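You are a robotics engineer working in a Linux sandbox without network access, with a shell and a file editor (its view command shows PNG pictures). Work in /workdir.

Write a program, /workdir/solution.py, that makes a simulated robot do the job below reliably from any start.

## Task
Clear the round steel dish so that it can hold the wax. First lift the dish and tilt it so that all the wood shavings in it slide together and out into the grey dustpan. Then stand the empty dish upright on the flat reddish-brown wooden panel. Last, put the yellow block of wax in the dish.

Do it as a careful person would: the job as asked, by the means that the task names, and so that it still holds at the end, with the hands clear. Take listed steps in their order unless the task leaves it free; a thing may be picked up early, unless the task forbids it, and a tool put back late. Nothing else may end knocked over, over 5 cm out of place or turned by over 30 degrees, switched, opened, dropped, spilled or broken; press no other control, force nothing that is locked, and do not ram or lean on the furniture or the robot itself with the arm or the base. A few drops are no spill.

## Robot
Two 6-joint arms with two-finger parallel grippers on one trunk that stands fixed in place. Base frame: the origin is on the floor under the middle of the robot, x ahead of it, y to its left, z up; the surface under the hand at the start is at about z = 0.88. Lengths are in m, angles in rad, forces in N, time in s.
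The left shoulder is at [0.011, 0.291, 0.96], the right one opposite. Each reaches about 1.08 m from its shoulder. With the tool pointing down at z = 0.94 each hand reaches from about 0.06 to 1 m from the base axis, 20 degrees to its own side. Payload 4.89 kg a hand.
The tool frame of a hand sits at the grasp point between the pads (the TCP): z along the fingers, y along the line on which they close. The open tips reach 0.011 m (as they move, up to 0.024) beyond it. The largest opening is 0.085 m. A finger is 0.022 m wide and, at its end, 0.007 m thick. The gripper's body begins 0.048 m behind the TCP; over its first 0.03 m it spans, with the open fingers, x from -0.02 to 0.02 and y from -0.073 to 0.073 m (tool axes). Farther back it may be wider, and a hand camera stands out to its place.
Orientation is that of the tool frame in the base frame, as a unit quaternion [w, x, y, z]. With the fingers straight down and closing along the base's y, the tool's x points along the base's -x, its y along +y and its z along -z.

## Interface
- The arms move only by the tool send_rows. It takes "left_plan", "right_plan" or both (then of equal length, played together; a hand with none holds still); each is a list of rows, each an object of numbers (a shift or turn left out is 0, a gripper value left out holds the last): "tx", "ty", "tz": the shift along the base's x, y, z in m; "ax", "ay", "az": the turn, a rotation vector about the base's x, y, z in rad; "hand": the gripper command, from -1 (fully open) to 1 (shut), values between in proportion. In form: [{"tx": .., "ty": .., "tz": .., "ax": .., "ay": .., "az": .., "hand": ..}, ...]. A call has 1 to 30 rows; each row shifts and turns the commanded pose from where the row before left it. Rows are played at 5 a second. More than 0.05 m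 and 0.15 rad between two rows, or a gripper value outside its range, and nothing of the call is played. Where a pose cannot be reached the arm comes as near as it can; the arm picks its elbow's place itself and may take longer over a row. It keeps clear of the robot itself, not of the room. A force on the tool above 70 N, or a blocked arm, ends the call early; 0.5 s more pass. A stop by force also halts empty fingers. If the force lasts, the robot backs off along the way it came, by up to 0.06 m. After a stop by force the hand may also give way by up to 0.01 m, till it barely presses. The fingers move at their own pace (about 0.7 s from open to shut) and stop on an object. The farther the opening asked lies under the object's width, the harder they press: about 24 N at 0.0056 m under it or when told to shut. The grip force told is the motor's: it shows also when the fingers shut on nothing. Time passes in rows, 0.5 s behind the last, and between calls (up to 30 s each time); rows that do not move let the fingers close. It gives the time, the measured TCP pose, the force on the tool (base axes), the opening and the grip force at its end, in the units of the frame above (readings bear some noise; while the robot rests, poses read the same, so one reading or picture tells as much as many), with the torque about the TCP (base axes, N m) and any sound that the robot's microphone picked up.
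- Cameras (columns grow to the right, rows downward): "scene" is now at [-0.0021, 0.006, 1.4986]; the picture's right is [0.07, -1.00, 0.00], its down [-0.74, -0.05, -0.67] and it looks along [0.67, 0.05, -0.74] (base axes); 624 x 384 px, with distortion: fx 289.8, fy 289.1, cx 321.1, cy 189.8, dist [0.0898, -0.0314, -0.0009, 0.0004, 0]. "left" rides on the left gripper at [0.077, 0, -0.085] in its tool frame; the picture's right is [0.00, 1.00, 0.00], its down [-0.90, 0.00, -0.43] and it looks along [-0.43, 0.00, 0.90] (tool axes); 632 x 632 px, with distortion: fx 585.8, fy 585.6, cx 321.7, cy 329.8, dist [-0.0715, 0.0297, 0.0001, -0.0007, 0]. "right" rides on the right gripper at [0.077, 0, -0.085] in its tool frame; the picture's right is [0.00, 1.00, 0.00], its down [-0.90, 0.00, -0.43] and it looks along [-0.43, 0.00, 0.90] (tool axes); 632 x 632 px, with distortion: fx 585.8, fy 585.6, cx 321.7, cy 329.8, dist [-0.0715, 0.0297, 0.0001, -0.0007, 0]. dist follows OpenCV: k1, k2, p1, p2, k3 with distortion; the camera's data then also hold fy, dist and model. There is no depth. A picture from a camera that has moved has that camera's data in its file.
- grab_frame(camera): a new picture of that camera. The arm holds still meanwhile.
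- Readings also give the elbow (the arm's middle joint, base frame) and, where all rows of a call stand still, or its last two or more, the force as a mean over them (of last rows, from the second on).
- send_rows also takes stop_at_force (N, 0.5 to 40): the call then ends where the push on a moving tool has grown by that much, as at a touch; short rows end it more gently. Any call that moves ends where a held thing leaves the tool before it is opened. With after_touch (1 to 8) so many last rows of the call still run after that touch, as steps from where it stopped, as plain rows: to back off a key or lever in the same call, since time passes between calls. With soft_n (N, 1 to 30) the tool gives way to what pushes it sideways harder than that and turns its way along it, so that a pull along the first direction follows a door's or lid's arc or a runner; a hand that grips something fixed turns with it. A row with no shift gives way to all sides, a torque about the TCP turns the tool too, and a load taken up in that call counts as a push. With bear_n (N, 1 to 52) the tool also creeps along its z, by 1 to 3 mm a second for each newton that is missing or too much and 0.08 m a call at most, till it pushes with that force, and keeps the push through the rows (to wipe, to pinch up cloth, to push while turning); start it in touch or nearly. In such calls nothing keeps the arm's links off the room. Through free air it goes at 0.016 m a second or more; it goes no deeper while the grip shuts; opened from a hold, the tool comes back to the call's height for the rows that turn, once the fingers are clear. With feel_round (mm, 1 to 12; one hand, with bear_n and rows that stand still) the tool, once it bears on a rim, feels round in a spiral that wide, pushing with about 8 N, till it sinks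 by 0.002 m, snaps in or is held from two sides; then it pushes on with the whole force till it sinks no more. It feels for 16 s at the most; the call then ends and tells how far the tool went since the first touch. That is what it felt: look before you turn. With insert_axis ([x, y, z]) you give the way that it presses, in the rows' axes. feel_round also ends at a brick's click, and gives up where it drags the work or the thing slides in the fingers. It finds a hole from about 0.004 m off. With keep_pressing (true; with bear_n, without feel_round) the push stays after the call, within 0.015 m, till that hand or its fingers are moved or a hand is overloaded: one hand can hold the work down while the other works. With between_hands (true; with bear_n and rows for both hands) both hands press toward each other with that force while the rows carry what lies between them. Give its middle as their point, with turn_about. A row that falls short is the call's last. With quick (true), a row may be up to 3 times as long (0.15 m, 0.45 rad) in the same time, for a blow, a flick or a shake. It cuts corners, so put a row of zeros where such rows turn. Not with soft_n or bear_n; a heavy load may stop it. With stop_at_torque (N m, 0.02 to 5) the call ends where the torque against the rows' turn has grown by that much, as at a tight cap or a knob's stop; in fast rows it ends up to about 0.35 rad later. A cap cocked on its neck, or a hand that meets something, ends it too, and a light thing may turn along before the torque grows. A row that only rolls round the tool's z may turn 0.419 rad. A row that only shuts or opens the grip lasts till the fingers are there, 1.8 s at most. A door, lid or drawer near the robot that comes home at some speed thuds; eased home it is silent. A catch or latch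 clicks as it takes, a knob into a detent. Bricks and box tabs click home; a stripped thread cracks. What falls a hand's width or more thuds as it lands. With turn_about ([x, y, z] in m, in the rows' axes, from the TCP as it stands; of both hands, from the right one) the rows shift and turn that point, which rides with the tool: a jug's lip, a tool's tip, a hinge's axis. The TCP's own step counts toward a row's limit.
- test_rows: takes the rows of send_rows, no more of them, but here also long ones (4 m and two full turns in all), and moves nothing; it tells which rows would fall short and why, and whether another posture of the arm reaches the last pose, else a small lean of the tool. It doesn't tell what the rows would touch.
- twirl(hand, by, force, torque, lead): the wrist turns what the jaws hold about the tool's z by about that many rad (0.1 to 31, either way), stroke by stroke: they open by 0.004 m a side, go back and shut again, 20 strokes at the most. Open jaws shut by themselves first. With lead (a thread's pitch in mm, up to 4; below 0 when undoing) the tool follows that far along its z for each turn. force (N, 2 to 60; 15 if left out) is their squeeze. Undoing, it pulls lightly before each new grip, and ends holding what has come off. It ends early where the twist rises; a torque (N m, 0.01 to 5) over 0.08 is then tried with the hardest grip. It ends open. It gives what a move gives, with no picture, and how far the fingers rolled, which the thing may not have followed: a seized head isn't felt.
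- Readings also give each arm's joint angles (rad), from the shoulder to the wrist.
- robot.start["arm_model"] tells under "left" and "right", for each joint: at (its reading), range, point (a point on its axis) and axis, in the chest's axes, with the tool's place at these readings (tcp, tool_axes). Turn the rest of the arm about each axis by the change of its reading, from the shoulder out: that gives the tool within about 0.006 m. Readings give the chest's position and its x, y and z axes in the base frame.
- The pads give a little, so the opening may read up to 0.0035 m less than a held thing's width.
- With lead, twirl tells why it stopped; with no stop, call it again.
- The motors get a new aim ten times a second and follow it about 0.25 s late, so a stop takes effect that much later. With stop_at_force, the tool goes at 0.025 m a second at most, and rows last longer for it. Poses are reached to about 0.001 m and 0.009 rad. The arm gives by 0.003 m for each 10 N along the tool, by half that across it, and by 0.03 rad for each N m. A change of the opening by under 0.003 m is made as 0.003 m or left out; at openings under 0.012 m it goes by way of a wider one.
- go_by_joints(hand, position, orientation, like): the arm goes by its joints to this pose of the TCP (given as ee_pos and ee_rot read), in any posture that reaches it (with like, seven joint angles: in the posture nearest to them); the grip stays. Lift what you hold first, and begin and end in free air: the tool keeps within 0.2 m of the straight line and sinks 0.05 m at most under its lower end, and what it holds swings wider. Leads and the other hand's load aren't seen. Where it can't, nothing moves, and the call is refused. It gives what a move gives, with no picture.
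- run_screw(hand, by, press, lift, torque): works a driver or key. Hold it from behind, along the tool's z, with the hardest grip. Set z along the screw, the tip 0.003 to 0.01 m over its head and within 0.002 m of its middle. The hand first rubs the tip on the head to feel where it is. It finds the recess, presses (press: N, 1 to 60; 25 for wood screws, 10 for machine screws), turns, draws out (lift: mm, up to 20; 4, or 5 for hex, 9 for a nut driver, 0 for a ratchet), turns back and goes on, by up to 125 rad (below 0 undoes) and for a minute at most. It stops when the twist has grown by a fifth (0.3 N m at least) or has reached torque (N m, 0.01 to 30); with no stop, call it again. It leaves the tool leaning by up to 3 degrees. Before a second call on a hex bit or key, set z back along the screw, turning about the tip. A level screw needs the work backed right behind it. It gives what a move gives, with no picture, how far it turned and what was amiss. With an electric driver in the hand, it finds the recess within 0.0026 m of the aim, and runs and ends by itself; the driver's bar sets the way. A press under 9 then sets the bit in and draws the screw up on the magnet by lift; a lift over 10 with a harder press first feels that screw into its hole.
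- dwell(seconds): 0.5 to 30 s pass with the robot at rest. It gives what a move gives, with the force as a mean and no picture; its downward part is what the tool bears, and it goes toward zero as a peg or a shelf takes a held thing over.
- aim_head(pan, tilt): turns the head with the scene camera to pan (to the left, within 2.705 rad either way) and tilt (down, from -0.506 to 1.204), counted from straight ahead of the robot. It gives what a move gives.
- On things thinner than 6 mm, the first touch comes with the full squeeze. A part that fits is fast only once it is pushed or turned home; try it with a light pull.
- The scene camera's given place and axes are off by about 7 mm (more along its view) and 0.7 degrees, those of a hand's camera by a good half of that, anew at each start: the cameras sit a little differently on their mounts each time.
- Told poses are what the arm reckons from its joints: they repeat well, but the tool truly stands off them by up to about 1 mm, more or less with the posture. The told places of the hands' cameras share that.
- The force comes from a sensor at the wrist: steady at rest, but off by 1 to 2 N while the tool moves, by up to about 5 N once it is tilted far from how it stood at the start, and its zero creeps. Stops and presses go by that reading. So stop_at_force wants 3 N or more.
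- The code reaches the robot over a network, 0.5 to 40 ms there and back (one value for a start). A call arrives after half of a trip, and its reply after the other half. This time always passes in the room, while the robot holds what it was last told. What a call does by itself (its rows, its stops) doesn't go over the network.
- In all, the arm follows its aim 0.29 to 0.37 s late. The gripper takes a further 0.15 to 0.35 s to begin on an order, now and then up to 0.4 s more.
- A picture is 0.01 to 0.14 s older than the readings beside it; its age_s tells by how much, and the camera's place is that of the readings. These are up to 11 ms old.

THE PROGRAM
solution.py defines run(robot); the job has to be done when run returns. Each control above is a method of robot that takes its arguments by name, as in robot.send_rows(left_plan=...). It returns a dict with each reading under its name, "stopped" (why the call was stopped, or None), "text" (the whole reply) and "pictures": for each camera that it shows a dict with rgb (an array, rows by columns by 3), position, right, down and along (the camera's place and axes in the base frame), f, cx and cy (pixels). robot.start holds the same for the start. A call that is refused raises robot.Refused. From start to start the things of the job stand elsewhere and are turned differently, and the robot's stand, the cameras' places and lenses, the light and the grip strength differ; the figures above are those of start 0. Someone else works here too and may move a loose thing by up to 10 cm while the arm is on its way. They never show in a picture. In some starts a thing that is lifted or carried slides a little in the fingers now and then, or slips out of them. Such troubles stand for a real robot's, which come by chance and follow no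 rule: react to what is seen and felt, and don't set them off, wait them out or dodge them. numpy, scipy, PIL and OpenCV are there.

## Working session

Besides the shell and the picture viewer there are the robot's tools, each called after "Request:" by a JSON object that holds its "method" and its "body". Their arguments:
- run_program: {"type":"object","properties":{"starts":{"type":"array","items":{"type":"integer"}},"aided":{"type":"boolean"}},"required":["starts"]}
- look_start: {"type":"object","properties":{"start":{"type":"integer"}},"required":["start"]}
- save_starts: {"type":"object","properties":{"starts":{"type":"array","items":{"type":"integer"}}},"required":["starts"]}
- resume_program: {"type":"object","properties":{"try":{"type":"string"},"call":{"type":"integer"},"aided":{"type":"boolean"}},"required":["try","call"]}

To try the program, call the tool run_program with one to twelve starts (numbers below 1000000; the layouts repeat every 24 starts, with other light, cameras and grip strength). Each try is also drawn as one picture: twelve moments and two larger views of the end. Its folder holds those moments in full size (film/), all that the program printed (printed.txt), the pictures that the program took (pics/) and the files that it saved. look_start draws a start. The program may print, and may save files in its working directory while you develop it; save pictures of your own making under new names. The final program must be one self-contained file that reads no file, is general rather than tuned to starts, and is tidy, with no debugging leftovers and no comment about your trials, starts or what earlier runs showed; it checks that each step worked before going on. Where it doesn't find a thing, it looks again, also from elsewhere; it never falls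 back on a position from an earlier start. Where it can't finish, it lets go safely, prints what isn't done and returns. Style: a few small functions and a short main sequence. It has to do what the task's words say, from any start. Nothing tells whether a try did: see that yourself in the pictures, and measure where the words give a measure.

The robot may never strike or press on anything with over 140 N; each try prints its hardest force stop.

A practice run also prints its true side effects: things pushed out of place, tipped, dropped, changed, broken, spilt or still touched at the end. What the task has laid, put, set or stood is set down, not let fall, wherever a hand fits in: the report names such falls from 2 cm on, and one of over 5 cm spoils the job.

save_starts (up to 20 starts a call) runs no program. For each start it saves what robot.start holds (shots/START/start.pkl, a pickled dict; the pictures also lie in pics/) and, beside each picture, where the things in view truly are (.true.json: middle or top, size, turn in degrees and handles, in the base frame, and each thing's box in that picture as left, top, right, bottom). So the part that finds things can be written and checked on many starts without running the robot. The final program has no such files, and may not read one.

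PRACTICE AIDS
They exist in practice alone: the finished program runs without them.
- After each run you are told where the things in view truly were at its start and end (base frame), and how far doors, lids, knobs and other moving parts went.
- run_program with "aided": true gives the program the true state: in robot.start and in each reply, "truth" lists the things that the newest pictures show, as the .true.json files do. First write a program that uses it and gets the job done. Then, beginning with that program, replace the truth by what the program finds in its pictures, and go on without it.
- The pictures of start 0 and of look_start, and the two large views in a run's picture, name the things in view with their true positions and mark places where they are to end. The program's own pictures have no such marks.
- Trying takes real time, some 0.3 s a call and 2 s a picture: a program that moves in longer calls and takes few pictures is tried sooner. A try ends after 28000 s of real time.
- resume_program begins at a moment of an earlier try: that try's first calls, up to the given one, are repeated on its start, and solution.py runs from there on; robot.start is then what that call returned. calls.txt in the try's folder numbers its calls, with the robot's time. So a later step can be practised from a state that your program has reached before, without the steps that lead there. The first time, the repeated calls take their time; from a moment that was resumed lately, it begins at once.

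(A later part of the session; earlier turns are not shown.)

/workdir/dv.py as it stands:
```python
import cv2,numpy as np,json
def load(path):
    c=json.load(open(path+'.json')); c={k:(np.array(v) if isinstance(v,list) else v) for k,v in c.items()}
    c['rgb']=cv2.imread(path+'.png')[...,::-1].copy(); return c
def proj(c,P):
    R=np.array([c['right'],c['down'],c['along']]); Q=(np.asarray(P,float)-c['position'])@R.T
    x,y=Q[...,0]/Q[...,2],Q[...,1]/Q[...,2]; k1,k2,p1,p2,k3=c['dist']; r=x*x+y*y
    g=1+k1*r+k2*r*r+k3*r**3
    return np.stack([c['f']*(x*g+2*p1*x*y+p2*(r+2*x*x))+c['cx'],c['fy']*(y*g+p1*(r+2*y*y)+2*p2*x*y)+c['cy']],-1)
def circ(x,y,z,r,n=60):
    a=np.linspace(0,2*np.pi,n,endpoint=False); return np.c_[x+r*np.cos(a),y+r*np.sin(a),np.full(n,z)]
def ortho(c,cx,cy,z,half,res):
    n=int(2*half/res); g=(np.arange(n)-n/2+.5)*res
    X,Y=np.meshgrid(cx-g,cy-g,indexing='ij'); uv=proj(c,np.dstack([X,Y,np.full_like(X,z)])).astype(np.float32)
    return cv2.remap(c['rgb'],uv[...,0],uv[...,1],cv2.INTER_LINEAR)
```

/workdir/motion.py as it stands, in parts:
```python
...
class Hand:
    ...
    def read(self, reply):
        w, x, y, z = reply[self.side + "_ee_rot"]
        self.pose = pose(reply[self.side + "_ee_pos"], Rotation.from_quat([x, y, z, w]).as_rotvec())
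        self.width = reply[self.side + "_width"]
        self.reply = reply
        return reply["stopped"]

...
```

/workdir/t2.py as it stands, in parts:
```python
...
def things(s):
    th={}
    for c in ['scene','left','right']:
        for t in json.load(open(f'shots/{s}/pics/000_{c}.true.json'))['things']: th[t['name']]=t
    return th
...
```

View /workdir/runs/005_start6/film.png

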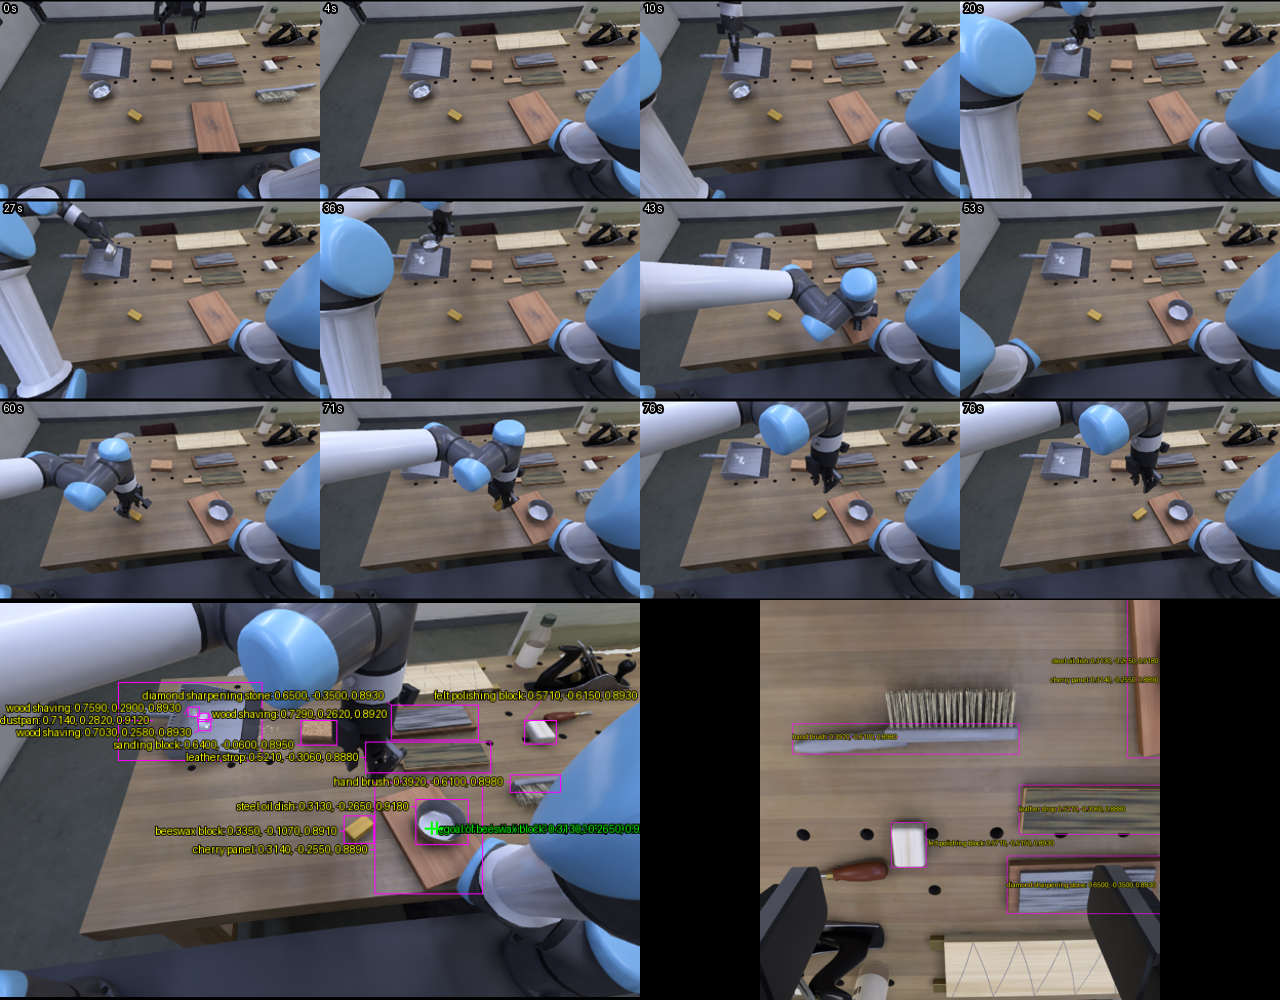

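```bash
cd /workdir; cat > t3.py <<'E'
from dv import *
import pickle
from t2 import things
rows=[]
def samp(c,t,box,z):
    a=np.radians(t['yaw']); U,V=np.meshgrid(np.linspace(box[0],box[1],12),np.linspace(box[2],box[3],12))
    P=np.dstack([t['centre'][0]+U*np.cos(a)-V*np.sin(a),t['centre'][1]+U*np.sin(a)+V*np.cos(a),0*U+z]).reshape(-1,3)
    uv=proj(c,P).round().astype(int); h,w=c['rgb'].shape[:2]
    ok=(uv>=0).all(1)&(uv[:,0]<w)&(uv[:,1]<(h if w==624 else 430))
    if ok.mean()<0.6: return None
    L=np.log(c['rgb'][uv[ok,1],uv[ok,0]]+4.); return np.median(np.c_[L[:,0]-L[:,1],L[:,1]-L[:,2],L[:,1]],0)
from collections import defaultdict
D=defaultdict(list)
for s in range(24):
    S=pickle.load(open(f'shots/{s}/start.pkl','rb')); th=things(s)
    for cam,c in S['pictures'].items():
        L=np.log(cv2.blur(c['rgb'].astype(np.float32),(5,5))+4); F=np.dstack([L[...,0]-L[...,1],L[...,1]-L[...,2],L[...,1]]).reshape(-1,3)
        w=(F[:,0]+F[:,1]>0.15)&(F[:,2]>3.7); ref=np.median(F[w],0); D[cam[0]=='s','ref'].append(ref)
        for n,k,box,z in [('wax','beeswax block',(-.02,.02,-.008,.008),.902),('panel','cherry panel',(-.06,.06,-.1,.1),.898),('tray','dustpan',(0,.1,-.08,.08),.883),('lip','dustpan',(.14,.16,-.08,.08),.882),('dish','steel oil dish',(-.03,.03,-.03,.03),.92),('cork','sanding block',(-.04,.04,-.02,.02),.91),('pine','short pine board',(-.05,.05,-.18,.18),.9)]:
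            if k in th:
                v=samp(c,th[k],box,z)
                if v is not None: D[cam[0]=='s',n].append(v-ref)
np.set_printoptions(precision=2,suppress=True)
for k in sorted(D):
    a=np.array(D[k]); print(k,len(a),'min',a.min(0),'med',np.median(a,0),'max',a.max(0))
out=[]
for s,cam in [(0,'scene'),(9,'scene'),(0,'right'),(1,'left')]:
    c=pickle.load(open(f'shots/{s}/start.pkl','rb'))['pictures'][cam]
    L=np.log(cv2.GaussianBlur(c['rgb'].astype(np.float32),(0,0),1)+4); a=L[...,0]-L[...,1]; b=L[...,1]-L[...,2]
    im=np.hstack([cv2.applyColorMap(np.clip((x+0.3)*255/1.0,0,255).astype(np.uint8),cv2.COLORMAP_TURBO) for x in (a,b)])
    out.append(cv2.resize(im,(1248,384) if cam=='scene' else (624,312)))
cv2.imwrite('v.png',np.vstack([out[0],out[1],np.hstack(out[2:])]))
E
python3 t3.py
```

```text
(False, 'cork') 23 min [-0.03  0.03  0.12] med [0.09 0.09 0.24] max [0.1  0.12 0.3 ]
(False, 'dish') 2 min [-0.17 -0.28  0.36] med [-0.17 -0.27  0.42] max [-0.17 -0.25  0.48]
(False, 'lip') 29 min [-0.29 -0.36 -0.72] med [-0.16 -0.29 -0.63] max [-0.13 -0.22 -0.58]
(False, 'ref') 48 min [0.06 0.07 4.51] med [0.12 0.09 4.66] max [0.25 0.12 4.94]
(False, 'tray') 29 min [-0.31 -0.37  0.12] med [-0.18 -0.3   0.2 ] max [-0.16 -0.27  0.34]
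(False, 'wax') 4 min [0.04 0.38 0.27] med [0.05 0.41 0.39] max [0.05 0.42 0.43]
(True, 'cork') 21 min [-0.01 -0.07  0.19] med [0.08 0.07 0.29] max [0.11 0.09 0.96]
(True, 'dish') 24 min [-0.24 -0.36 -0.  ] med [-0.16 -0.25  0.18] max [-0.13 -0.19  0.68]
(True, 'lip') 24 min [-0.28 -0.48 -0.65] med [-0.17 -0.33 -0.59] max [-0.14 -0.28  0.08]
(True, 'panel') 24 min [ 0.02 -0.12  0.03] med [0.12 0.01 0.23] max [0.14 0.03 0.93]
(True, 'pine') 3 min [-0.07 -0.04  0.49] med [-0.06 -0.03  0.52] max [-0.04 -0.01  0.67]
(True, 'ref') 24 min [0.09 0.1  4.12] med [0.13 0.12 4.62] max [0.14 0.18 4.88]
(True, 'tray') 24 min [-0.28 -0.45  0.2 ] med [-0.19 -0.34  0.26] max [-0.16 -0.29  0.93]
(True, 'wax') 24 min [-0.05  0.1  -0.1 ] med [0.03 0.42 0.43] max [0.1  0.63 1.13]
```

View /workdir/v.png

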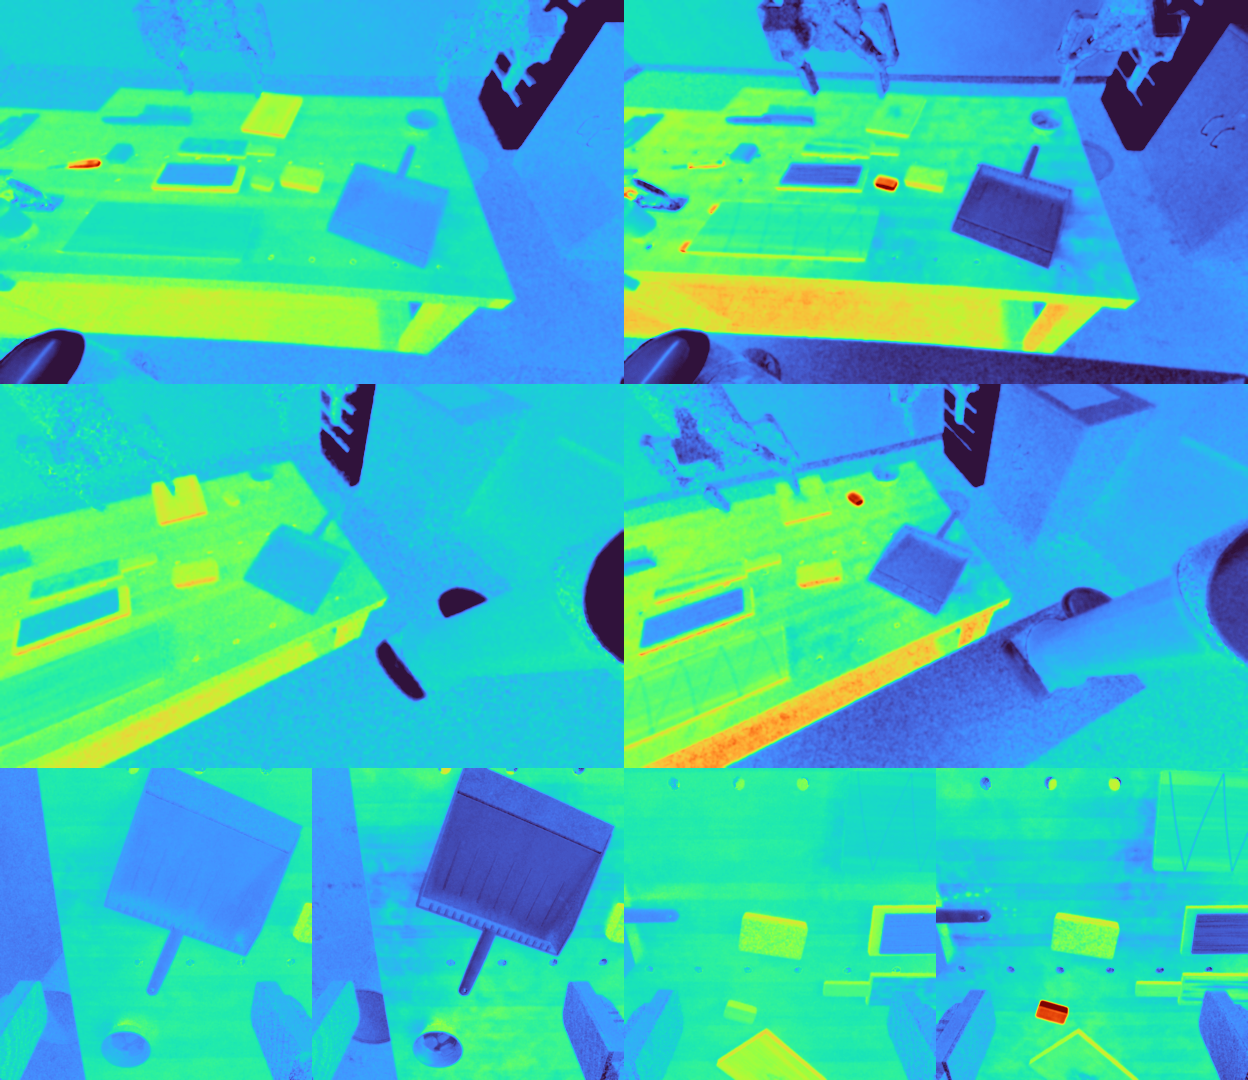

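```bash
cd /workdir; cat > p1_base.py <<'E'
"""Pour the shavings into the dustpan, stand the dish on the panel, put the wax in the dish."""
from collections import namedtuple

import cv2
import numpy as np
from scipy.spatial.transform import Rotation

BENCH = 0.88
PANEL = (0.15, 0.22, 0.018)
WAX = (0.06, 0.032, 0.022)
RIM_RADIUS, RIM_HEIGHT, WALL_SLOPE, DISH_FLOOR = 0.0485, 0.040, 0.28, 0.007
CARRY = BENCH + 0.085          # underside of a carried thing
FINGERTIP = 0.023              # reach of nearly shut fingers beyond the TCP
SIDES = {"right": 1, "left": -1}
YAWS = np.radians(np.arange(-180, 180, 5))

Place = namedtuple("Place", "xy z yaw score")


class Failed(Exception):
    """A step did not work."""


# ---------------------------------------------------------------- geometry

def pose(place=(0, 0, 0), turn=(0, 0, 0)):
    matrix = np.eye(4)
    matrix[:3, :3] = Rotation.from_rotvec(turn).as_matrix()
    matrix[:3, 3] = place
    return matrix


def upright(xy, z, yaw=0.0):
    return pose([xy[0], xy[1], z], [0, 0, yaw])


def carried(frame, points):
    return np.asarray(points) @ frame[:3, :3].T + frame[:3, 3]


def turn_between(start, end):
    return Rotation.from_matrix(end[:3, :3] @ start[:3, :3].T).as_rotvec()


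def heading(angle):
    return np.array([np.cos(angle), np.sin(angle)])


def box(length, width, height, x=0.0, z=0.0):
    return np.array([[x + i * length / 2, j * width / 2, z + k * height]
                     for i in (-1, 1) for j in (-1, 1) for k in (0, 1)])


def circle(radius, z):
    return np.array([[*radius * heading(angle), z] for angle in YAWS])


DOWN = pose(turn=[0, np.pi, 0])


def posture(side, tools):
    """Elbow-up posture of an arm for tool poses; the left arm mirrors the right one."""
    mirror, shoulder = np.array([1, SIDES[side], 1]), np.array([0.06, -0.42, 0.96])
    x, z = tools[..., :3, 0] * mirror, tools[..., :3, 2] * mirror
    centre = tools[..., :3, 3] * mirror - 0.242 * z - shoulder
    offset = np.arcsin(np.minimum(0.134 / np.hypot(centre[..., 0], centre[..., 1]), 1))
    pan = np.arctan2(centre[..., 1], centre[..., 0]) - offset
    ahead = np.stack([np.cos(pan), np.sin(pan), 0 * pan], -1)
    across = np.cross([0, 0, 1], ahead)
    link = np.cross(z, across)
    bend = np.linalg.norm(link, axis=-1)
    link = link / bend[..., None]
    wrist = centre - 0.1 * link
    out, up = (wrist * ahead).sum(-1), wrist[..., 2]
    roll = np.arctan2((x * np.cross(link, z)).sum(-1), -(x * link).sum(-1))
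    joints = [(point + shoulder) * mirror for point in (0.138 * across, wrist - 0.127 * across, wrist, centre)]
    return dict(pan=pan, stretch=np.hypot(out, up), out=out, up=up, bend=bend, roll=roll, joints=joints)


def margin(side, tools):
    """Room left to the arm's reach, the bench, the wrist's singularity and its stop; below 0 is none."""
    arm = posture(side, np.asarray(tools))
    return np.min([0.810 - arm["stretch"], arm["out"] - 0.2, arm["up"] - 0.08, 0.15 * (arm["pan"] + 0.3),
                   0.15 * (arm["bend"] - 0.4), 0.1 * (2.85 - abs(arm["roll"]))], axis=0)


E
cat > p2_see.py <<'E'
# ---------------------------------------------------------------- seeing

TRAY = np.vstack([box(0.216, 0.243, 0.003, x=0.028), box(0.055, 0.243, 0.055, x=-0.053)])
HANDLE = box(0.125, 0.024, 0.015, x=-0.143, z=0.045)
LIP = box(0.044, 0.243, 0.003, x=0.114)
RIM = circle(RIM_RADIUS, RIM_HEIGHT)

# height of the top view, turns that look different, width of the border that has to differ,
# and the convex parts that show in each cue
Model = namedtuple("Model", "height turns border cues")
MODELS = {
    "dustpan": Model(0.01, 2 * np.pi, 0.02, {"grey": [TRAY, HANDLE], "dark": [LIP]}),
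    "panel": Model(PANEL[2], np.pi, 0.015, {"red": [box(*PANEL)]}),
    "dish": Model(RIM_HEIGHT, 0.0, 0.008, {"grey": [RIM], "edge": [RIM]}),
    "wax": Model(0.015, np.pi, 0.008, {"yellow": [box(*WAX)]}),
}


def ramp(values, low, high):
    return np.clip((values - low) / (high - low), 0, 1)


def grid(xy, half, cell):
    """Points of a square on the bench; rows run along x and columns along y."""
    steps = np.arange(-round(half / cell), round(half / cell) + 1) * cell
    return np.stack(np.meshgrid(xy[0] + steps, xy[1] + steps, indexing="ij"), -1)


class View:
    """A picture, read as colours on level planes; balls (x, y, z, radius) hide what is behind them."""

    def __init__(self, picture, balls, wood=0.0):
        self.picture, self.balls, self.wood = picture, np.asarray(balls), wood
        self.eye = np.asarray(picture["position"])
        red, green, blue = np.moveaxis(np.log(cv2.GaussianBlur(np.float32(picture["rgb"]), (0, 0), 0.8) + 4), -1, 0)
        self.colours = np.dstack([red - green, green - blue, green])

    def from_above(self, points, z):
        """Redness, yellowness and brightness against the bench's wood, and which points are in sight."""
        camera = self.picture
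        rays = np.dstack([points, np.full(points.shape[:2], z)]) - self.eye
        depth = rays @ camera["along"]
        x, y = rays @ camera["right"] / np.maximum(depth, 1e-3), rays @ camera["down"] / np.maximum(depth, 1e-3)
        k1, k2, p1, p2, k3 = camera["dist"]
        r2 = x * x + y * y
        scale = 1 + k1 * r2 + k2 * r2 ** 2 + k3 * r2 ** 3
        u = camera["f"] * (x * scale + 2 * p1 * x * y + p2 * (r2 + 2 * x * x)) + camera["cx"]
        v = camera["fy"] * (y * scale + p1 * (r2 + 2 * y * y) + 2 * p2 * x * y) + camera["cy"]
        rows, columns = self.colours.shape[:2]
        seen = (r2 < 2) & (u > 1) & (u < columns - 2) & (v > 1) & (v < rows - 2)
        rays = np.float32(rays / np.linalg.norm(rays, axis=-1, keepdims=True))
        for ball in self.balls:
            centre = ball[:3] - self.eye
            if centre @ centre > ball[3] ** 2:
                seen &= rays @ np.float32(centre) < np.sqrt(centre @ centre - ball[3] ** 2)
        colours = cv2.remap(self.colours, np.float32(u), np.float32(v), cv2.INTER_LINEAR,
                            borderMode=cv2.BORDER_REPLICATE)
        return np.float32(colours - self.wood), seen

    def wood_colour(self):
        colours, seen = self.from_above(grid([0.6, 0], 0.35, 0.005), BENCH)
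        warmth = colours[..., 0] + colours[..., 1]
        return np.median(colours[seen & (warmth > np.percentile(warmth[seen], 80) - 0.2)], axis=0)


def cue_maps(cue, colours, seen, cell):
    """Evidence for a cue as channels between -1 and 1; 0 where nothing is seen."""
    red, yellow, bright = np.moveaxis(colours, -1, 0)
    if cue == "edge":
        slopes = [cv2.Sobel(colours * np.float32([3, 3, 1]), -1, *axis) / 8 for axis in ((0, 1), (1, 0))]
        xx, yy, xy = [(slopes[i] * slopes[j]).sum(-1) for i, j in ((0, 0), (1, 1), (0, 1))]
        maps = np.dstack([xx - yy, 2 * xy]) / (xx + yy + 0.04 ** 2)[..., None]
    else:
        maps = 2 * {"grey": ramp(-red - 0.4 * yellow, 0.1, 0.22),
                    "dark": ramp(-bright, 0.1, 0.5) * ramp(-red - 0.4 * yellow, 0.1, 0.22),
                    "red": ramp(red, 0.04, 0.1) * ramp(-yellow, -0.3, -0.2),
                    "yellow": ramp(yellow, 0.14, 0.3) * ramp(bright, -0.6, -0.3)}[cue][..., None] - 1
    return np.float32(maps * seen[..., None])


def template(cue, parts, frame, eye, plane, border, cell):
    """What the cue's maps show of a thing at frame from eye; a perfect match gives 1."""
    outlines = []
    for part in parts:
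        points = carried(frame, part)
        flat = eye[:2] + (points[:, :2] - eye[:2]) * ((eye[2] - plane) / (eye[2] - points[:, 2:]))
        outlines.append((flat - frame[:2, 3]) / cell)
    half = int(np.abs(np.vstack(outlines)).max() + border / cell) + 2
    fine = np.zeros((8 * half + 4,) * 2, np.uint8)
    for outline in outlines:
        cv2.fillConvexPoly(fine, cv2.convexHull(np.int32(np.round((outline[:, ::-1] + half) * 4 + 1.5))), 1)
    inside = cv2.resize(np.float32(fine), None, fx=0.25, fy=0.25, interpolation=cv2.INTER_AREA)
    if cue == "edge":
        gx, gy = [cv2.Sobel(inside, -1, *axis) for axis in ((0, 1), (1, 0))]
        return np.dstack([gx * gx - gy * gy, 2 * gx * gy]) / (gx * gx + gy * gy).sum()
    disc = cv2.getStructuringElement(cv2.MORPH_ELLIPSE, (2 * round(border / cell) + 1,) * 2)
    around = cv2.dilate(inside, disc) - inside
    return (inside / inside.sum() - around / around.sum())[..., None] / 2


def match(name, views, guess, reach, cell, yaws, shunned=()):
    """The best place of a thing within reach of a guess, from the evidence of all views."""
    model = MODELS[name]
    size = max(np.linalg.norm(part[:, :2], axis=1).max() for parts in model.cues.values() for part in parts)
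    points, plane = grid(guess.xy, reach + size + 0.03, cell), guess.z + model.height
    scores = np.zeros((len(yaws), *points.shape[:2]), np.float32)
    for view in views:
        colours, seen = view.from_above(points, plane)
        for cue, parts in model.cues.items():
            maps = cue_maps(cue, colours, seen, cell)
            for score, yaw in zip(scores, yaws):
                weights = template(cue, parts, upright(guess.xy, guess.z, yaw), view.eye, plane, model.border, cell)
                for channel in range(maps.shape[2]):
                    score += cv2.filter2D(maps[..., channel], -1, weights[..., channel],
                                          borderType=cv2.BORDER_CONSTANT) / len(model.cues)
    away = np.linalg.norm(points - guess.xy, axis=-1)
    allowed = away <= reach
    for xy in shunned:
        allowed &= np.linalg.norm(points - xy, axis=-1) > 0.06
    turn, row, column = np.unravel_index(np.argmax(np.where(allowed, scores - 0.03 * away, -1)), scores.shape)
    return Place(points[row, column], guess.z, yaws[turn], scores[turn, row, column])


def locate(name, views, guess, reach, shunned=()):
    """Search coarsely at every turn, then finely around the best match."""
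    model = MODELS[name]
    rough = match(name, views, guess, reach, min(model.border / 2, reach / 60),
                  np.arange(0, model.turns + 1e-6, np.radians(10)), shunned)
    near = np.radians(np.arange(-8, 9, 2)) if model.turns else np.zeros(1)
    return match(name, views, rough, 2 * model.border, model.border / 8, rough.yaw + near)


def arm_balls(side, tool, elbow, width):
    """Balls (x, y, z, radius) that cover an arm and its fingers."""
    shoulder, forearm_end, wrist, centre = posture(side, tool)["joints"]
    upper_end = elbow + wrist - forearm_end
    links = [(shoulder, upper_end, 0.09), (upper_end, elbow, 0.09), (elbow, forearm_end, 0.065),
             (forearm_end, wrist, 0.065), (wrist, centre, 0.065),
             (*carried(tool, [[0, 0, -0.27], [0, 0, -0.1]]), 0.05), (*carried(tool, [[0.05, 0, -0.1], [0.077, 0, -0.09]]), 0.03)]
    for sign in (-1, 1):
        tip, root, knuckle = carried(tool, [[0, sign * (width / 2 + out), z]
                                            for out, z in ((0.006, 0.016), (0.007, -0.012), (0.03, -0.05))])
        links += [(tip, root, 0.013), (root, knuckle, 0.016)]
    return [[*point, radius] for start, end, radius in links
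            for point in np.linspace(start, end, int(1.5 * np.linalg.norm(end - start) / radius) + 2)]


E
cat > t4.py <<'E'
import pickle,json,time,sys
exec(open('p1_base.py').read()+open('p2_see.py').read())
def things(s):
    th={}
    for c in ['scene','left','right']:
        for t in json.load(open(f'shots/{s}/pics/000_{c}.true.json'))['things']: th[t['name']]=t
    return th
TN={'dustpan':'dustpan','panel':'cherry panel','dish':'steel oil dish','wax':'beeswax block'}
def tool(S,side):
    w,x,y,z=S[side+'_ee_rot']; return pose(S[side+'_ee_pos'],Rotation.from_quat([x,y,z,w]).as_rotvec())
def truexy(n,t): return np.array(t['centre'][:2])+(0.035*heading(np.radians(t['yaw'])) if n=='dustpan' else 0)
if __name__=='__main__':
  for s in map(int,sys.argv[1:]):
    S=pickle.load(open(f'shots/{s}/start.pkl','rb')); th=things(s)
    balls=sum([arm_balls(sd,tool(S,sd),np.array(S[sd+'_elbow']),S[sd+'_width']) for sd in SIDES],[])
    v=View(S['pictures']['scene'],balls); v.wood=v.wood_colour(); line=f'{s:3d}'; t0=time.time()
    for n in MODELS:
        p=locate(n,[v],Place(np.array([0.62,0]),BENCH,0,0),0.62); t=th[TN[n]]
        q=locate(n,[v],Place(np.array([0.62,0]),BENCH,0,0),0.62,[p.xy]) if n in('dish','wax') else p
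        per=MODELS[n].turns or 1e-9; dy=(p.yaw-np.radians(t['yaw'])+per/2)%per-per/2
        line+=f' | {n} {1000*np.linalg.norm(p.xy-truexy(n,t)):3.0f}mm {np.degrees(dy):3.0f}d {p.score:.2f}'+(f'/{q.score:.2f}' if q is not p else '')
    print(line,f'{time.time()-t0:.1f}s')
E
python3 t4.py $(seq 0 23)
```

```text
  0 | dustpan  21mm   1d 0.86 | panel  27mm  -1d 0.65 | dish  37mm  -0d 0.54/0.44 | wax  17mm  -2d 0.79/0.27 0.9s
  1 | dustpan   4mm   0d 0.56 | panel   3mm   0d 0.76 | dish   3mm  -0d 0.62/0.45 | wax   3mm  -2d 0.84/0.27 0.8s
  2 | dustpan  13mm   1d 0.77 | panel  10mm   2d 0.73 | dish  14mm   0d 0.52/0.45 | wax  12mm   4d 0.81/0.27 0.8s
  3 | dustpan   4mm   0d 0.85 | panel   9mm  -2d 0.76 | dish   2mm  -0d 0.45/0.46 | wax   9mm  -3d 0.84/0.27 0.8s
  4 | dustpan   9mm   0d 0.82 | panel  18mm   2d 0.81 | dish  18mm   0d 0.53/0.45 | wax  17mm  -1d 0.80/0.27 0.7s
  5 | dustpan  11mm   0d 0.79 | panel  18mm  -2d 0.91 | dish  21mm   0d 0.62/0.43 | wax  14mm  -3d 0.86/0.27 0.8s
  6 | dustpan   4mm   1d 0.79 | panel   5mm   1d 0.90 | dish   4mm  -0d 0.69/0.46 | wax   6mm  -4d 0.79/0.28 0.8s
  7 | dustpan   6mm  -1d 0.56 | panel   8mm   0d 0.90 | dish  10mm  -0d 0.44/0.45 | wax   7mm  -3d 0.87/0.26 0.7s
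  8 | dustpan  24mm   0d 0.77 | panel  25mm   1d 0.82 | dish 718mm  -0d 0.44/0.45 | wax  24mm   3d 0.78/0.27 0.7s
  9 | dustpan   9mm  -1d 0.83 | panel  11mm  -2d 0.69 | dish   8mm   0d 0.40/0.46 | wax  10mm  -1d 0.80/0.28 0.7s
 10 | dustpan  13mm  -1d 0.80 | panel  24mm  -2d 0.77 | dish 866mm  -0d 0.45/0.45 | wax  27mm  -5d 0.85/0.27 0.7s
 11 | dustpan  18mm   0d 0.88 | panel  10mm   0d 0.73 | dish  11mm   0d 0.42/0.45 | wax  15mm  -1d 0.83/0.28 0.7s
 12 | dustpan   5mm   1d 0.86 | panel   9mm   0d 0.79 | dish   9mm  -0d 0.60/0.44 | wax   4mm  -1d 0.80/0.26 0.7s
 13 | dustpan  10mm   1d 0.84 | panel  14mm   0d 0.91 | dish  15mm   0d 0.46/0.44 | wax   7mm  -1d 0.74/0.27 0.7s
 14 | dustpan  12mm  -1d 0.76 | panel  23mm  -2d 0.82 | dish  17mm   0d 0.73/0.45 | wax  21mm  -4d 0.82/0.27 0.7s
 15 | dustpan   3mm   0d 0.80 | panel   3mm   1d 0.82 | dish   6mm   0d 0.61/0.45 | wax   2mm   1d 0.86/0.27 0.8s
 16 | dustpan   8mm   0d 0.80 | panel  17mm   1d 0.94 | dish  18mm   0d 0.64/0.44 | wax  19mm   1d 0.83/0.26 0.8s
 17 | dustpan   9mm   1d 0.71 | panel  19mm   0d 0.80 | dish   7mm  -0d 0.44/0.44 | wax  20mm  -1d 0.80/0.27 0.8s
 18 | dustpan  13mm   2d 0.60 | panel  15mm   1d 0.75 | dish   6mm   0d 0.61/0.45 | wax   8mm   3d 0.82/0.26 0.9s
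 19 | dustpan   9mm  -1d 0.78 | panel  11mm   1d 0.89 | dish  13mm  -0d 0.35/0.44 | wax  10mm   0d 0.81/0.27 0.9s
 20 | dustpan   3mm   0d 0.81 | panel   4mm   0d 0.81 | dish   5mm  -0d 0.55/0.44 | wax   5mm  -2d 0.77/0.29 0.9s
 21 | dustpan   5mm   1d 0.87 | panel   9mm   0d 0.93 | dish  12mm   0d 0.64/0.44 | wax   7mm   2d 0.78/0.26 0.9s
 22 | dustpan   3mm   2d 0.62 | panel  12mm  -1d 0.85 | dish   9mm   0d 0.43/0.43 | wax   8mm   3d 0.79/0.30 0.8s
 23 | dustpan   8mm   0d 0.88 | panel   7mm  -1d 0.88 | dish   2mm  -0d 0.61/0.44 | wax   6mm   3d 0.84/0.28 0.9s
```

```bash
cd /workdir && ls && cat p1_base.py && cat p2_see.py
```

```text
body.py
dv.py
kin.py
lib0.py
m0.png
m1.png
m2.png
m3.png
mont.py
motion.py
p1_base.py
p2_see.py
pics
runs
shots
solution.py
start0
summ.py
t1.py
t2.py
t3.py
t4.py
v.png
"""Pour the shavings into the dustpan, stand the dish on the panel, put the wax in the dish."""
from collections import namedtuple

import cv2
import numpy as np
from scipy.spatial.transform import Rotation

BENCH = 0.88
PANEL = (0.15, 0.22, 0.018)
WAX = (0.06, 0.032, 0.022)
RIM_RADIUS, RIM_HEIGHT, WALL_SLOPE, DISH_FLOOR = 0.0485, 0.040, 0.28, 0.007
CARRY = BENCH + 0.085          # underside of a carried thing
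FINGERTIP = 0.023              # reach of nearly shut fingers beyond the TCP
SIDES = {"right": 1, "left": -1}
YAWS = np.radians(np.arange(-180, 180, 5))

Place = namedtuple("Place", "xy z yaw score")


class Failed(Exception):
    """A step did not work."""


# ---------------------------------------------------------------- geometry

def pose(place=(0, 0, 0), turn=(0, 0, 0)):
    matrix = np.eye(4)
    matrix[:3, :3] = Rotation.from_rotvec(turn).as_matrix()
    matrix[:3, 3] = place
    return matrix


def upright(xy, z, yaw=0.0):
    return pose([xy[0], xy[1], z], [0, 0, yaw])


def carried(frame, points):
    return np.asarray(points) @ frame[:3, :3].T + frame[:3, 3]


def turn_between(start, end):
    return Rotation.from_matrix(end[:3, :3] @ start[:3, :3].T).as_rotvec()


def heading(angle):
    return np.array([np.cos(angle), np.sin(angle)])


def box(length, width, height, x=0.0, z=0.0):
    return np.array([[x + i * length / 2, j * width / 2, z + k * height]
                     for i in (-1, 1) for j in (-1, 1) for k in (0, 1)])


def circle(radius, z):
    return np.array([[*radius * heading(angle), z] for angle in YAWS])


DOWN = pose(turn=[0, np.pi, 0])


def posture(side, tools):
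    """Elbow-up posture of an arm for tool poses; the left arm mirrors the right one."""
    mirror, shoulder = np.array([1, SIDES[side], 1]), np.array([0.06, -0.42, 0.96])
    x, z = tools[..., :3, 0] * mirror, tools[..., :3, 2] * mirror
    centre = tools[..., :3, 3] * mirror - 0.242 * z - shoulder
    offset = np.arcsin(np.minimum(0.134 / np.hypot(centre[..., 0], centre[..., 1]), 1))
    pan = np.arctan2(centre[..., 1], centre[..., 0]) - offset
    ahead = np.stack([np.cos(pan), np.sin(pan), 0 * pan], -1)
    across = np.cross([0, 0, 1], ahead)
    link = np.cross(z, across)
    bend = np.linalg.norm(link, axis=-1)
    link = link / bend[..., None]
    wrist = centre - 0.1 * link
    out, up = (wrist * ahead).sum(-1), wrist[..., 2]
    roll = np.arctan2((x * np.cross(link, z)).sum(-1), -(x * link).sum(-1))
    joints = [(point + shoulder) * mirror for point in (0.138 * across, wrist - 0.127 * across, wrist, centre)]
    return dict(pan=pan, stretch=np.hypot(out, up), out=out, up=up, bend=bend, roll=roll, joints=joints)


def margin(side, tools):
    """Room left to the arm's reach, the bench, the wrist's singularity and its stop; below 0 is none."""
    arm = posture(side, np.asarray(tools))
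    return np.min([0.810 - arm["stretch"], arm["out"] - 0.2, arm["up"] - 0.08, 0.15 * (arm["pan"] + 0.3),
                   0.15 * (arm["bend"] - 0.4), 0.1 * (2.85 - abs(arm["roll"]))], axis=0)


# ---------------------------------------------------------------- seeing

TRAY = np.vstack([box(0.216, 0.243, 0.003, x=0.028), box(0.055, 0.243, 0.055, x=-0.053)])
HANDLE = box(0.125, 0.024, 0.015, x=-0.143, z=0.045)
LIP = box(0.044, 0.243, 0.003, x=0.114)
RIM = circle(RIM_RADIUS, RIM_HEIGHT)

# height of the top view, turns that look different, width of the border that has to differ,
# and the convex parts that show in each cue
Model = namedtuple("Model", "height turns border cues")
MODELS = {
    "dustpan": Model(0.01, 2 * np.pi, 0.02, {"grey": [TRAY, HANDLE], "dark": [LIP]}),
    "panel": Model(PANEL[2], np.pi, 0.015, {"red": [box(*PANEL)]}),
    "dish": Model(RIM_HEIGHT, 0.0, 0.008, {"grey": [RIM], "edge": [RIM]}),
    "wax": Model(0.015, np.pi, 0.008, {"yellow": [box(*WAX)]}),
}


def ramp(values, low, high):
    return np.clip((values - low) / (high - low), 0, 1)


def grid(xy, half, cell):
    """Points of a square on the bench; rows run along x and columns along y."""
    steps = np.arange(-round(half / cell), round(half / cell) + 1) * cell
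    return np.stack(np.meshgrid(xy[0] + steps, xy[1] + steps, indexing="ij"), -1)


class View:
    """A picture, read as colours on level planes; balls (x, y, z, radius) hide what is behind them."""

    def __init__(self, picture, balls, wood=0.0):
        self.picture, self.balls, self.wood = picture, np.asarray(balls), wood
        self.eye = np.asarray(picture["position"])
        red, green, blue = np.moveaxis(np.log(cv2.GaussianBlur(np.float32(picture["rgb"]), (0, 0), 0.8) + 4), -1, 0)
        self.colours = np.dstack([red - green, green - blue, green])

    def from_above(self, points, z):
        """Redness, yellowness and brightness against the bench's wood, and which points are in sight."""
        camera = self.picture
        rays = np.dstack([points, np.full(points.shape[:2], z)]) - self.eye
        depth = rays @ camera["along"]
        x, y = rays @ camera["right"] / np.maximum(depth, 1e-3), rays @ camera["down"] / np.maximum(depth, 1e-3)
        k1, k2, p1, p2, k3 = camera["dist"]
        r2 = x * x + y * y
        scale = 1 + k1 * r2 + k2 * r2 ** 2 + k3 * r2 ** 3
        u = camera["f"] * (x * scale + 2 * p1 * x * y + p2 * (r2 + 2 * x * x)) + camera["cx"]
        v = camera["fy"] * (y * scale + p1 * (r2 + 2 * y * y) + 2 * p2 * x * y) + camera["cy"]
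        rows, columns = self.colours.shape[:2]
        seen = (r2 < 2) & (u > 1) & (u < columns - 2) & (v > 1) & (v < rows - 2)
        rays = np.float32(rays / np.linalg.norm(rays, axis=-1, keepdims=True))
        for ball in self.balls:
            centre = ball[:3] - self.eye
            if centre @ centre > ball[3] ** 2:
                seen &= rays @ np.float32(centre) < np.sqrt(centre @ centre - ball[3] ** 2)
        colours = cv2.remap(self.colours, np.float32(u), np.float32(v), cv2.INTER_LINEAR,
                            borderMode=cv2.BORDER_REPLICATE)
        return np.float32(colours - self.wood), seen

    def wood_colour(self):
        colours, seen = self.from_above(grid([0.6, 0], 0.35, 0.005), BENCH)
        warmth = colours[..., 0] + colours[..., 1]
        return np.median(colours[seen & (warmth > np.percentile(warmth[seen], 80) - 0.2)], axis=0)


def cue_maps(cue, colours, seen, cell):
    """Evidence for a cue as channels between -1 and 1; 0 where nothing is seen."""
    red, yellow, bright = np.moveaxis(colours, -1, 0)
    if cue == "edge":
        slopes = [cv2.Sobel(colours * np.float32([3, 3, 1]), -1, *axis) / 8 for axis in ((0, 1), (1, 0))]
        xx, yy, xy = [(slopes[i] * slopes[j]).sum(-1) for i, j in ((0, 0), (1, 1), (0, 1))]
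        maps = np.dstack([xx - yy, 2 * xy]) / (xx + yy + 0.04 ** 2)[..., None]
    else:
        maps = 2 * {"grey": ramp(-red - 0.4 * yellow, 0.1, 0.22),
                    "dark": ramp(-bright, 0.1, 0.5) * ramp(-red - 0.4 * yellow, 0.1, 0.22),
                    "red": ramp(red, 0.04, 0.1) * ramp(-yellow, -0.3, -0.2),
                    "yellow": ramp(yellow, 0.14, 0.3) * ramp(bright, -0.6, -0.3)}[cue][..., None] - 1
    return np.float32(maps * seen[..., None])


def template(cue, parts, frame, eye, plane, border, cell):
    """What the cue's maps show of a thing at frame from eye; a perfect match gives 1."""
    outlines = []
    for part in parts:
        points = carried(frame, part)
        flat = eye[:2] + (points[:, :2] - eye[:2]) * ((eye[2] - plane) / (eye[2] - points[:, 2:]))
        outlines.append((flat - frame[:2, 3]) / cell)
    half = int(np.abs(np.vstack(outlines)).max() + border / cell) + 2
    fine = np.zeros((8 * half + 4,) * 2, np.uint8)
    for outline in outlines:
        cv2.fillConvexPoly(fine, cv2.convexHull(np.int32(np.round((outline[:, ::-1] + half) * 4 + 1.5))), 1)
    inside = cv2.resize(np.float32(fine), None, fx=0.25, fy=0.25, interpolation=cv2.INTER_AREA)
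    if cue == "edge":
        gx, gy = [cv2.Sobel(inside, -1, *axis) for axis in ((0, 1), (1, 0))]
        return np.dstack([gx * gx - gy * gy, 2 * gx * gy]) / (gx * gx + gy * gy).sum()
    disc = cv2.getStructuringElement(cv2.MORPH_ELLIPSE, (2 * round(border / cell) + 1,) * 2)
    around = cv2.dilate(inside, disc) - inside
    return (inside / inside.sum() - around / around.sum())[..., None] / 2


def match(name, views, guess, reach, cell, yaws, shunned=()):
    """The best place of a thing within reach of a guess, from the evidence of all views."""
    model = MODELS[name]
    size = max(np.linalg.norm(part[:, :2], axis=1).max() for parts in model.cues.values() for part in parts)
    points, plane = grid(guess.xy, reach + size + 0.03, cell), guess.z + model.height
    scores = np.zeros((len(yaws), *points.shape[:2]), np.float32)
    for view in views:
        colours, seen = view.from_above(points, plane)
        for cue, parts in model.cues.items():
            maps = cue_maps(cue, colours, seen, cell)
            for score, yaw in zip(scores, yaws):
                weights = template(cue, parts, upright(guess.xy, guess.z, yaw), view.eye, plane, model.border, cell)
                for channel in range(maps.shape[2]):
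                    score += cv2.filter2D(maps[..., channel], -1, weights[..., channel],
                                          borderType=cv2.BORDER_CONSTANT) / len(model.cues)
    away = np.linalg.norm(points - guess.xy, axis=-1)
    allowed = away <= reach
    for xy in shunned:
        allowed &= np.linalg.norm(points - xy, axis=-1) > 0.06
    turn, row, column = np.unravel_index(np.argmax(np.where(allowed, scores - 0.03 * away, -1)), scores.shape)
    return Place(points[row, column], guess.z, yaws[turn], scores[turn, row, column])


def locate(name, views, guess, reach, shunned=()):
    """Search coarsely at every turn, then finely around the best match."""
    model = MODELS[name]
    rough = match(name, views, guess, reach, min(model.border / 2, reach / 60),
                  np.arange(0, model.turns + 1e-6, np.radians(10)), shunned)
    near = np.radians(np.arange(-8, 9, 2)) if model.turns else np.zeros(1)
    return match(name, views, rough, 2 * model.border, model.border / 8, rough.yaw + near)


def arm_balls(side, tool, elbow, width):
    """Balls (x, y, z, radius) that cover an arm and its fingers."""
    shoulder, forearm_end, wrist, centre = posture(side, tool)["joints"]
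    upper_end = elbow + wrist - forearm_end
    links = [(shoulder, upper_end, 0.09), (upper_end, elbow, 0.09), (elbow, forearm_end, 0.065),
             (forearm_end, wrist, 0.065), (wrist, centre, 0.065),
             (*carried(tool, [[0, 0, -0.27], [0, 0, -0.1]]), 0.05), (*carried(tool, [[0.05, 0, -0.1], [0.077, 0, -0.09]]), 0.03)]
    for sign in (-1, 1):
        tip, root, knuckle = carried(tool, [[0, sign * (width / 2 + out), z]
                                            for out, z in ((0.006, 0.016), (0.007, -0.012), (0.03, -0.05))])
        links += [(tip, root, 0.013), (root, knuckle, 0.016)]
    return [[*point, radius] for start, end, radius in links
            for point in np.linspace(start, end, int(1.5 * np.linalg.norm(end - start) / radius) + 2)]
```

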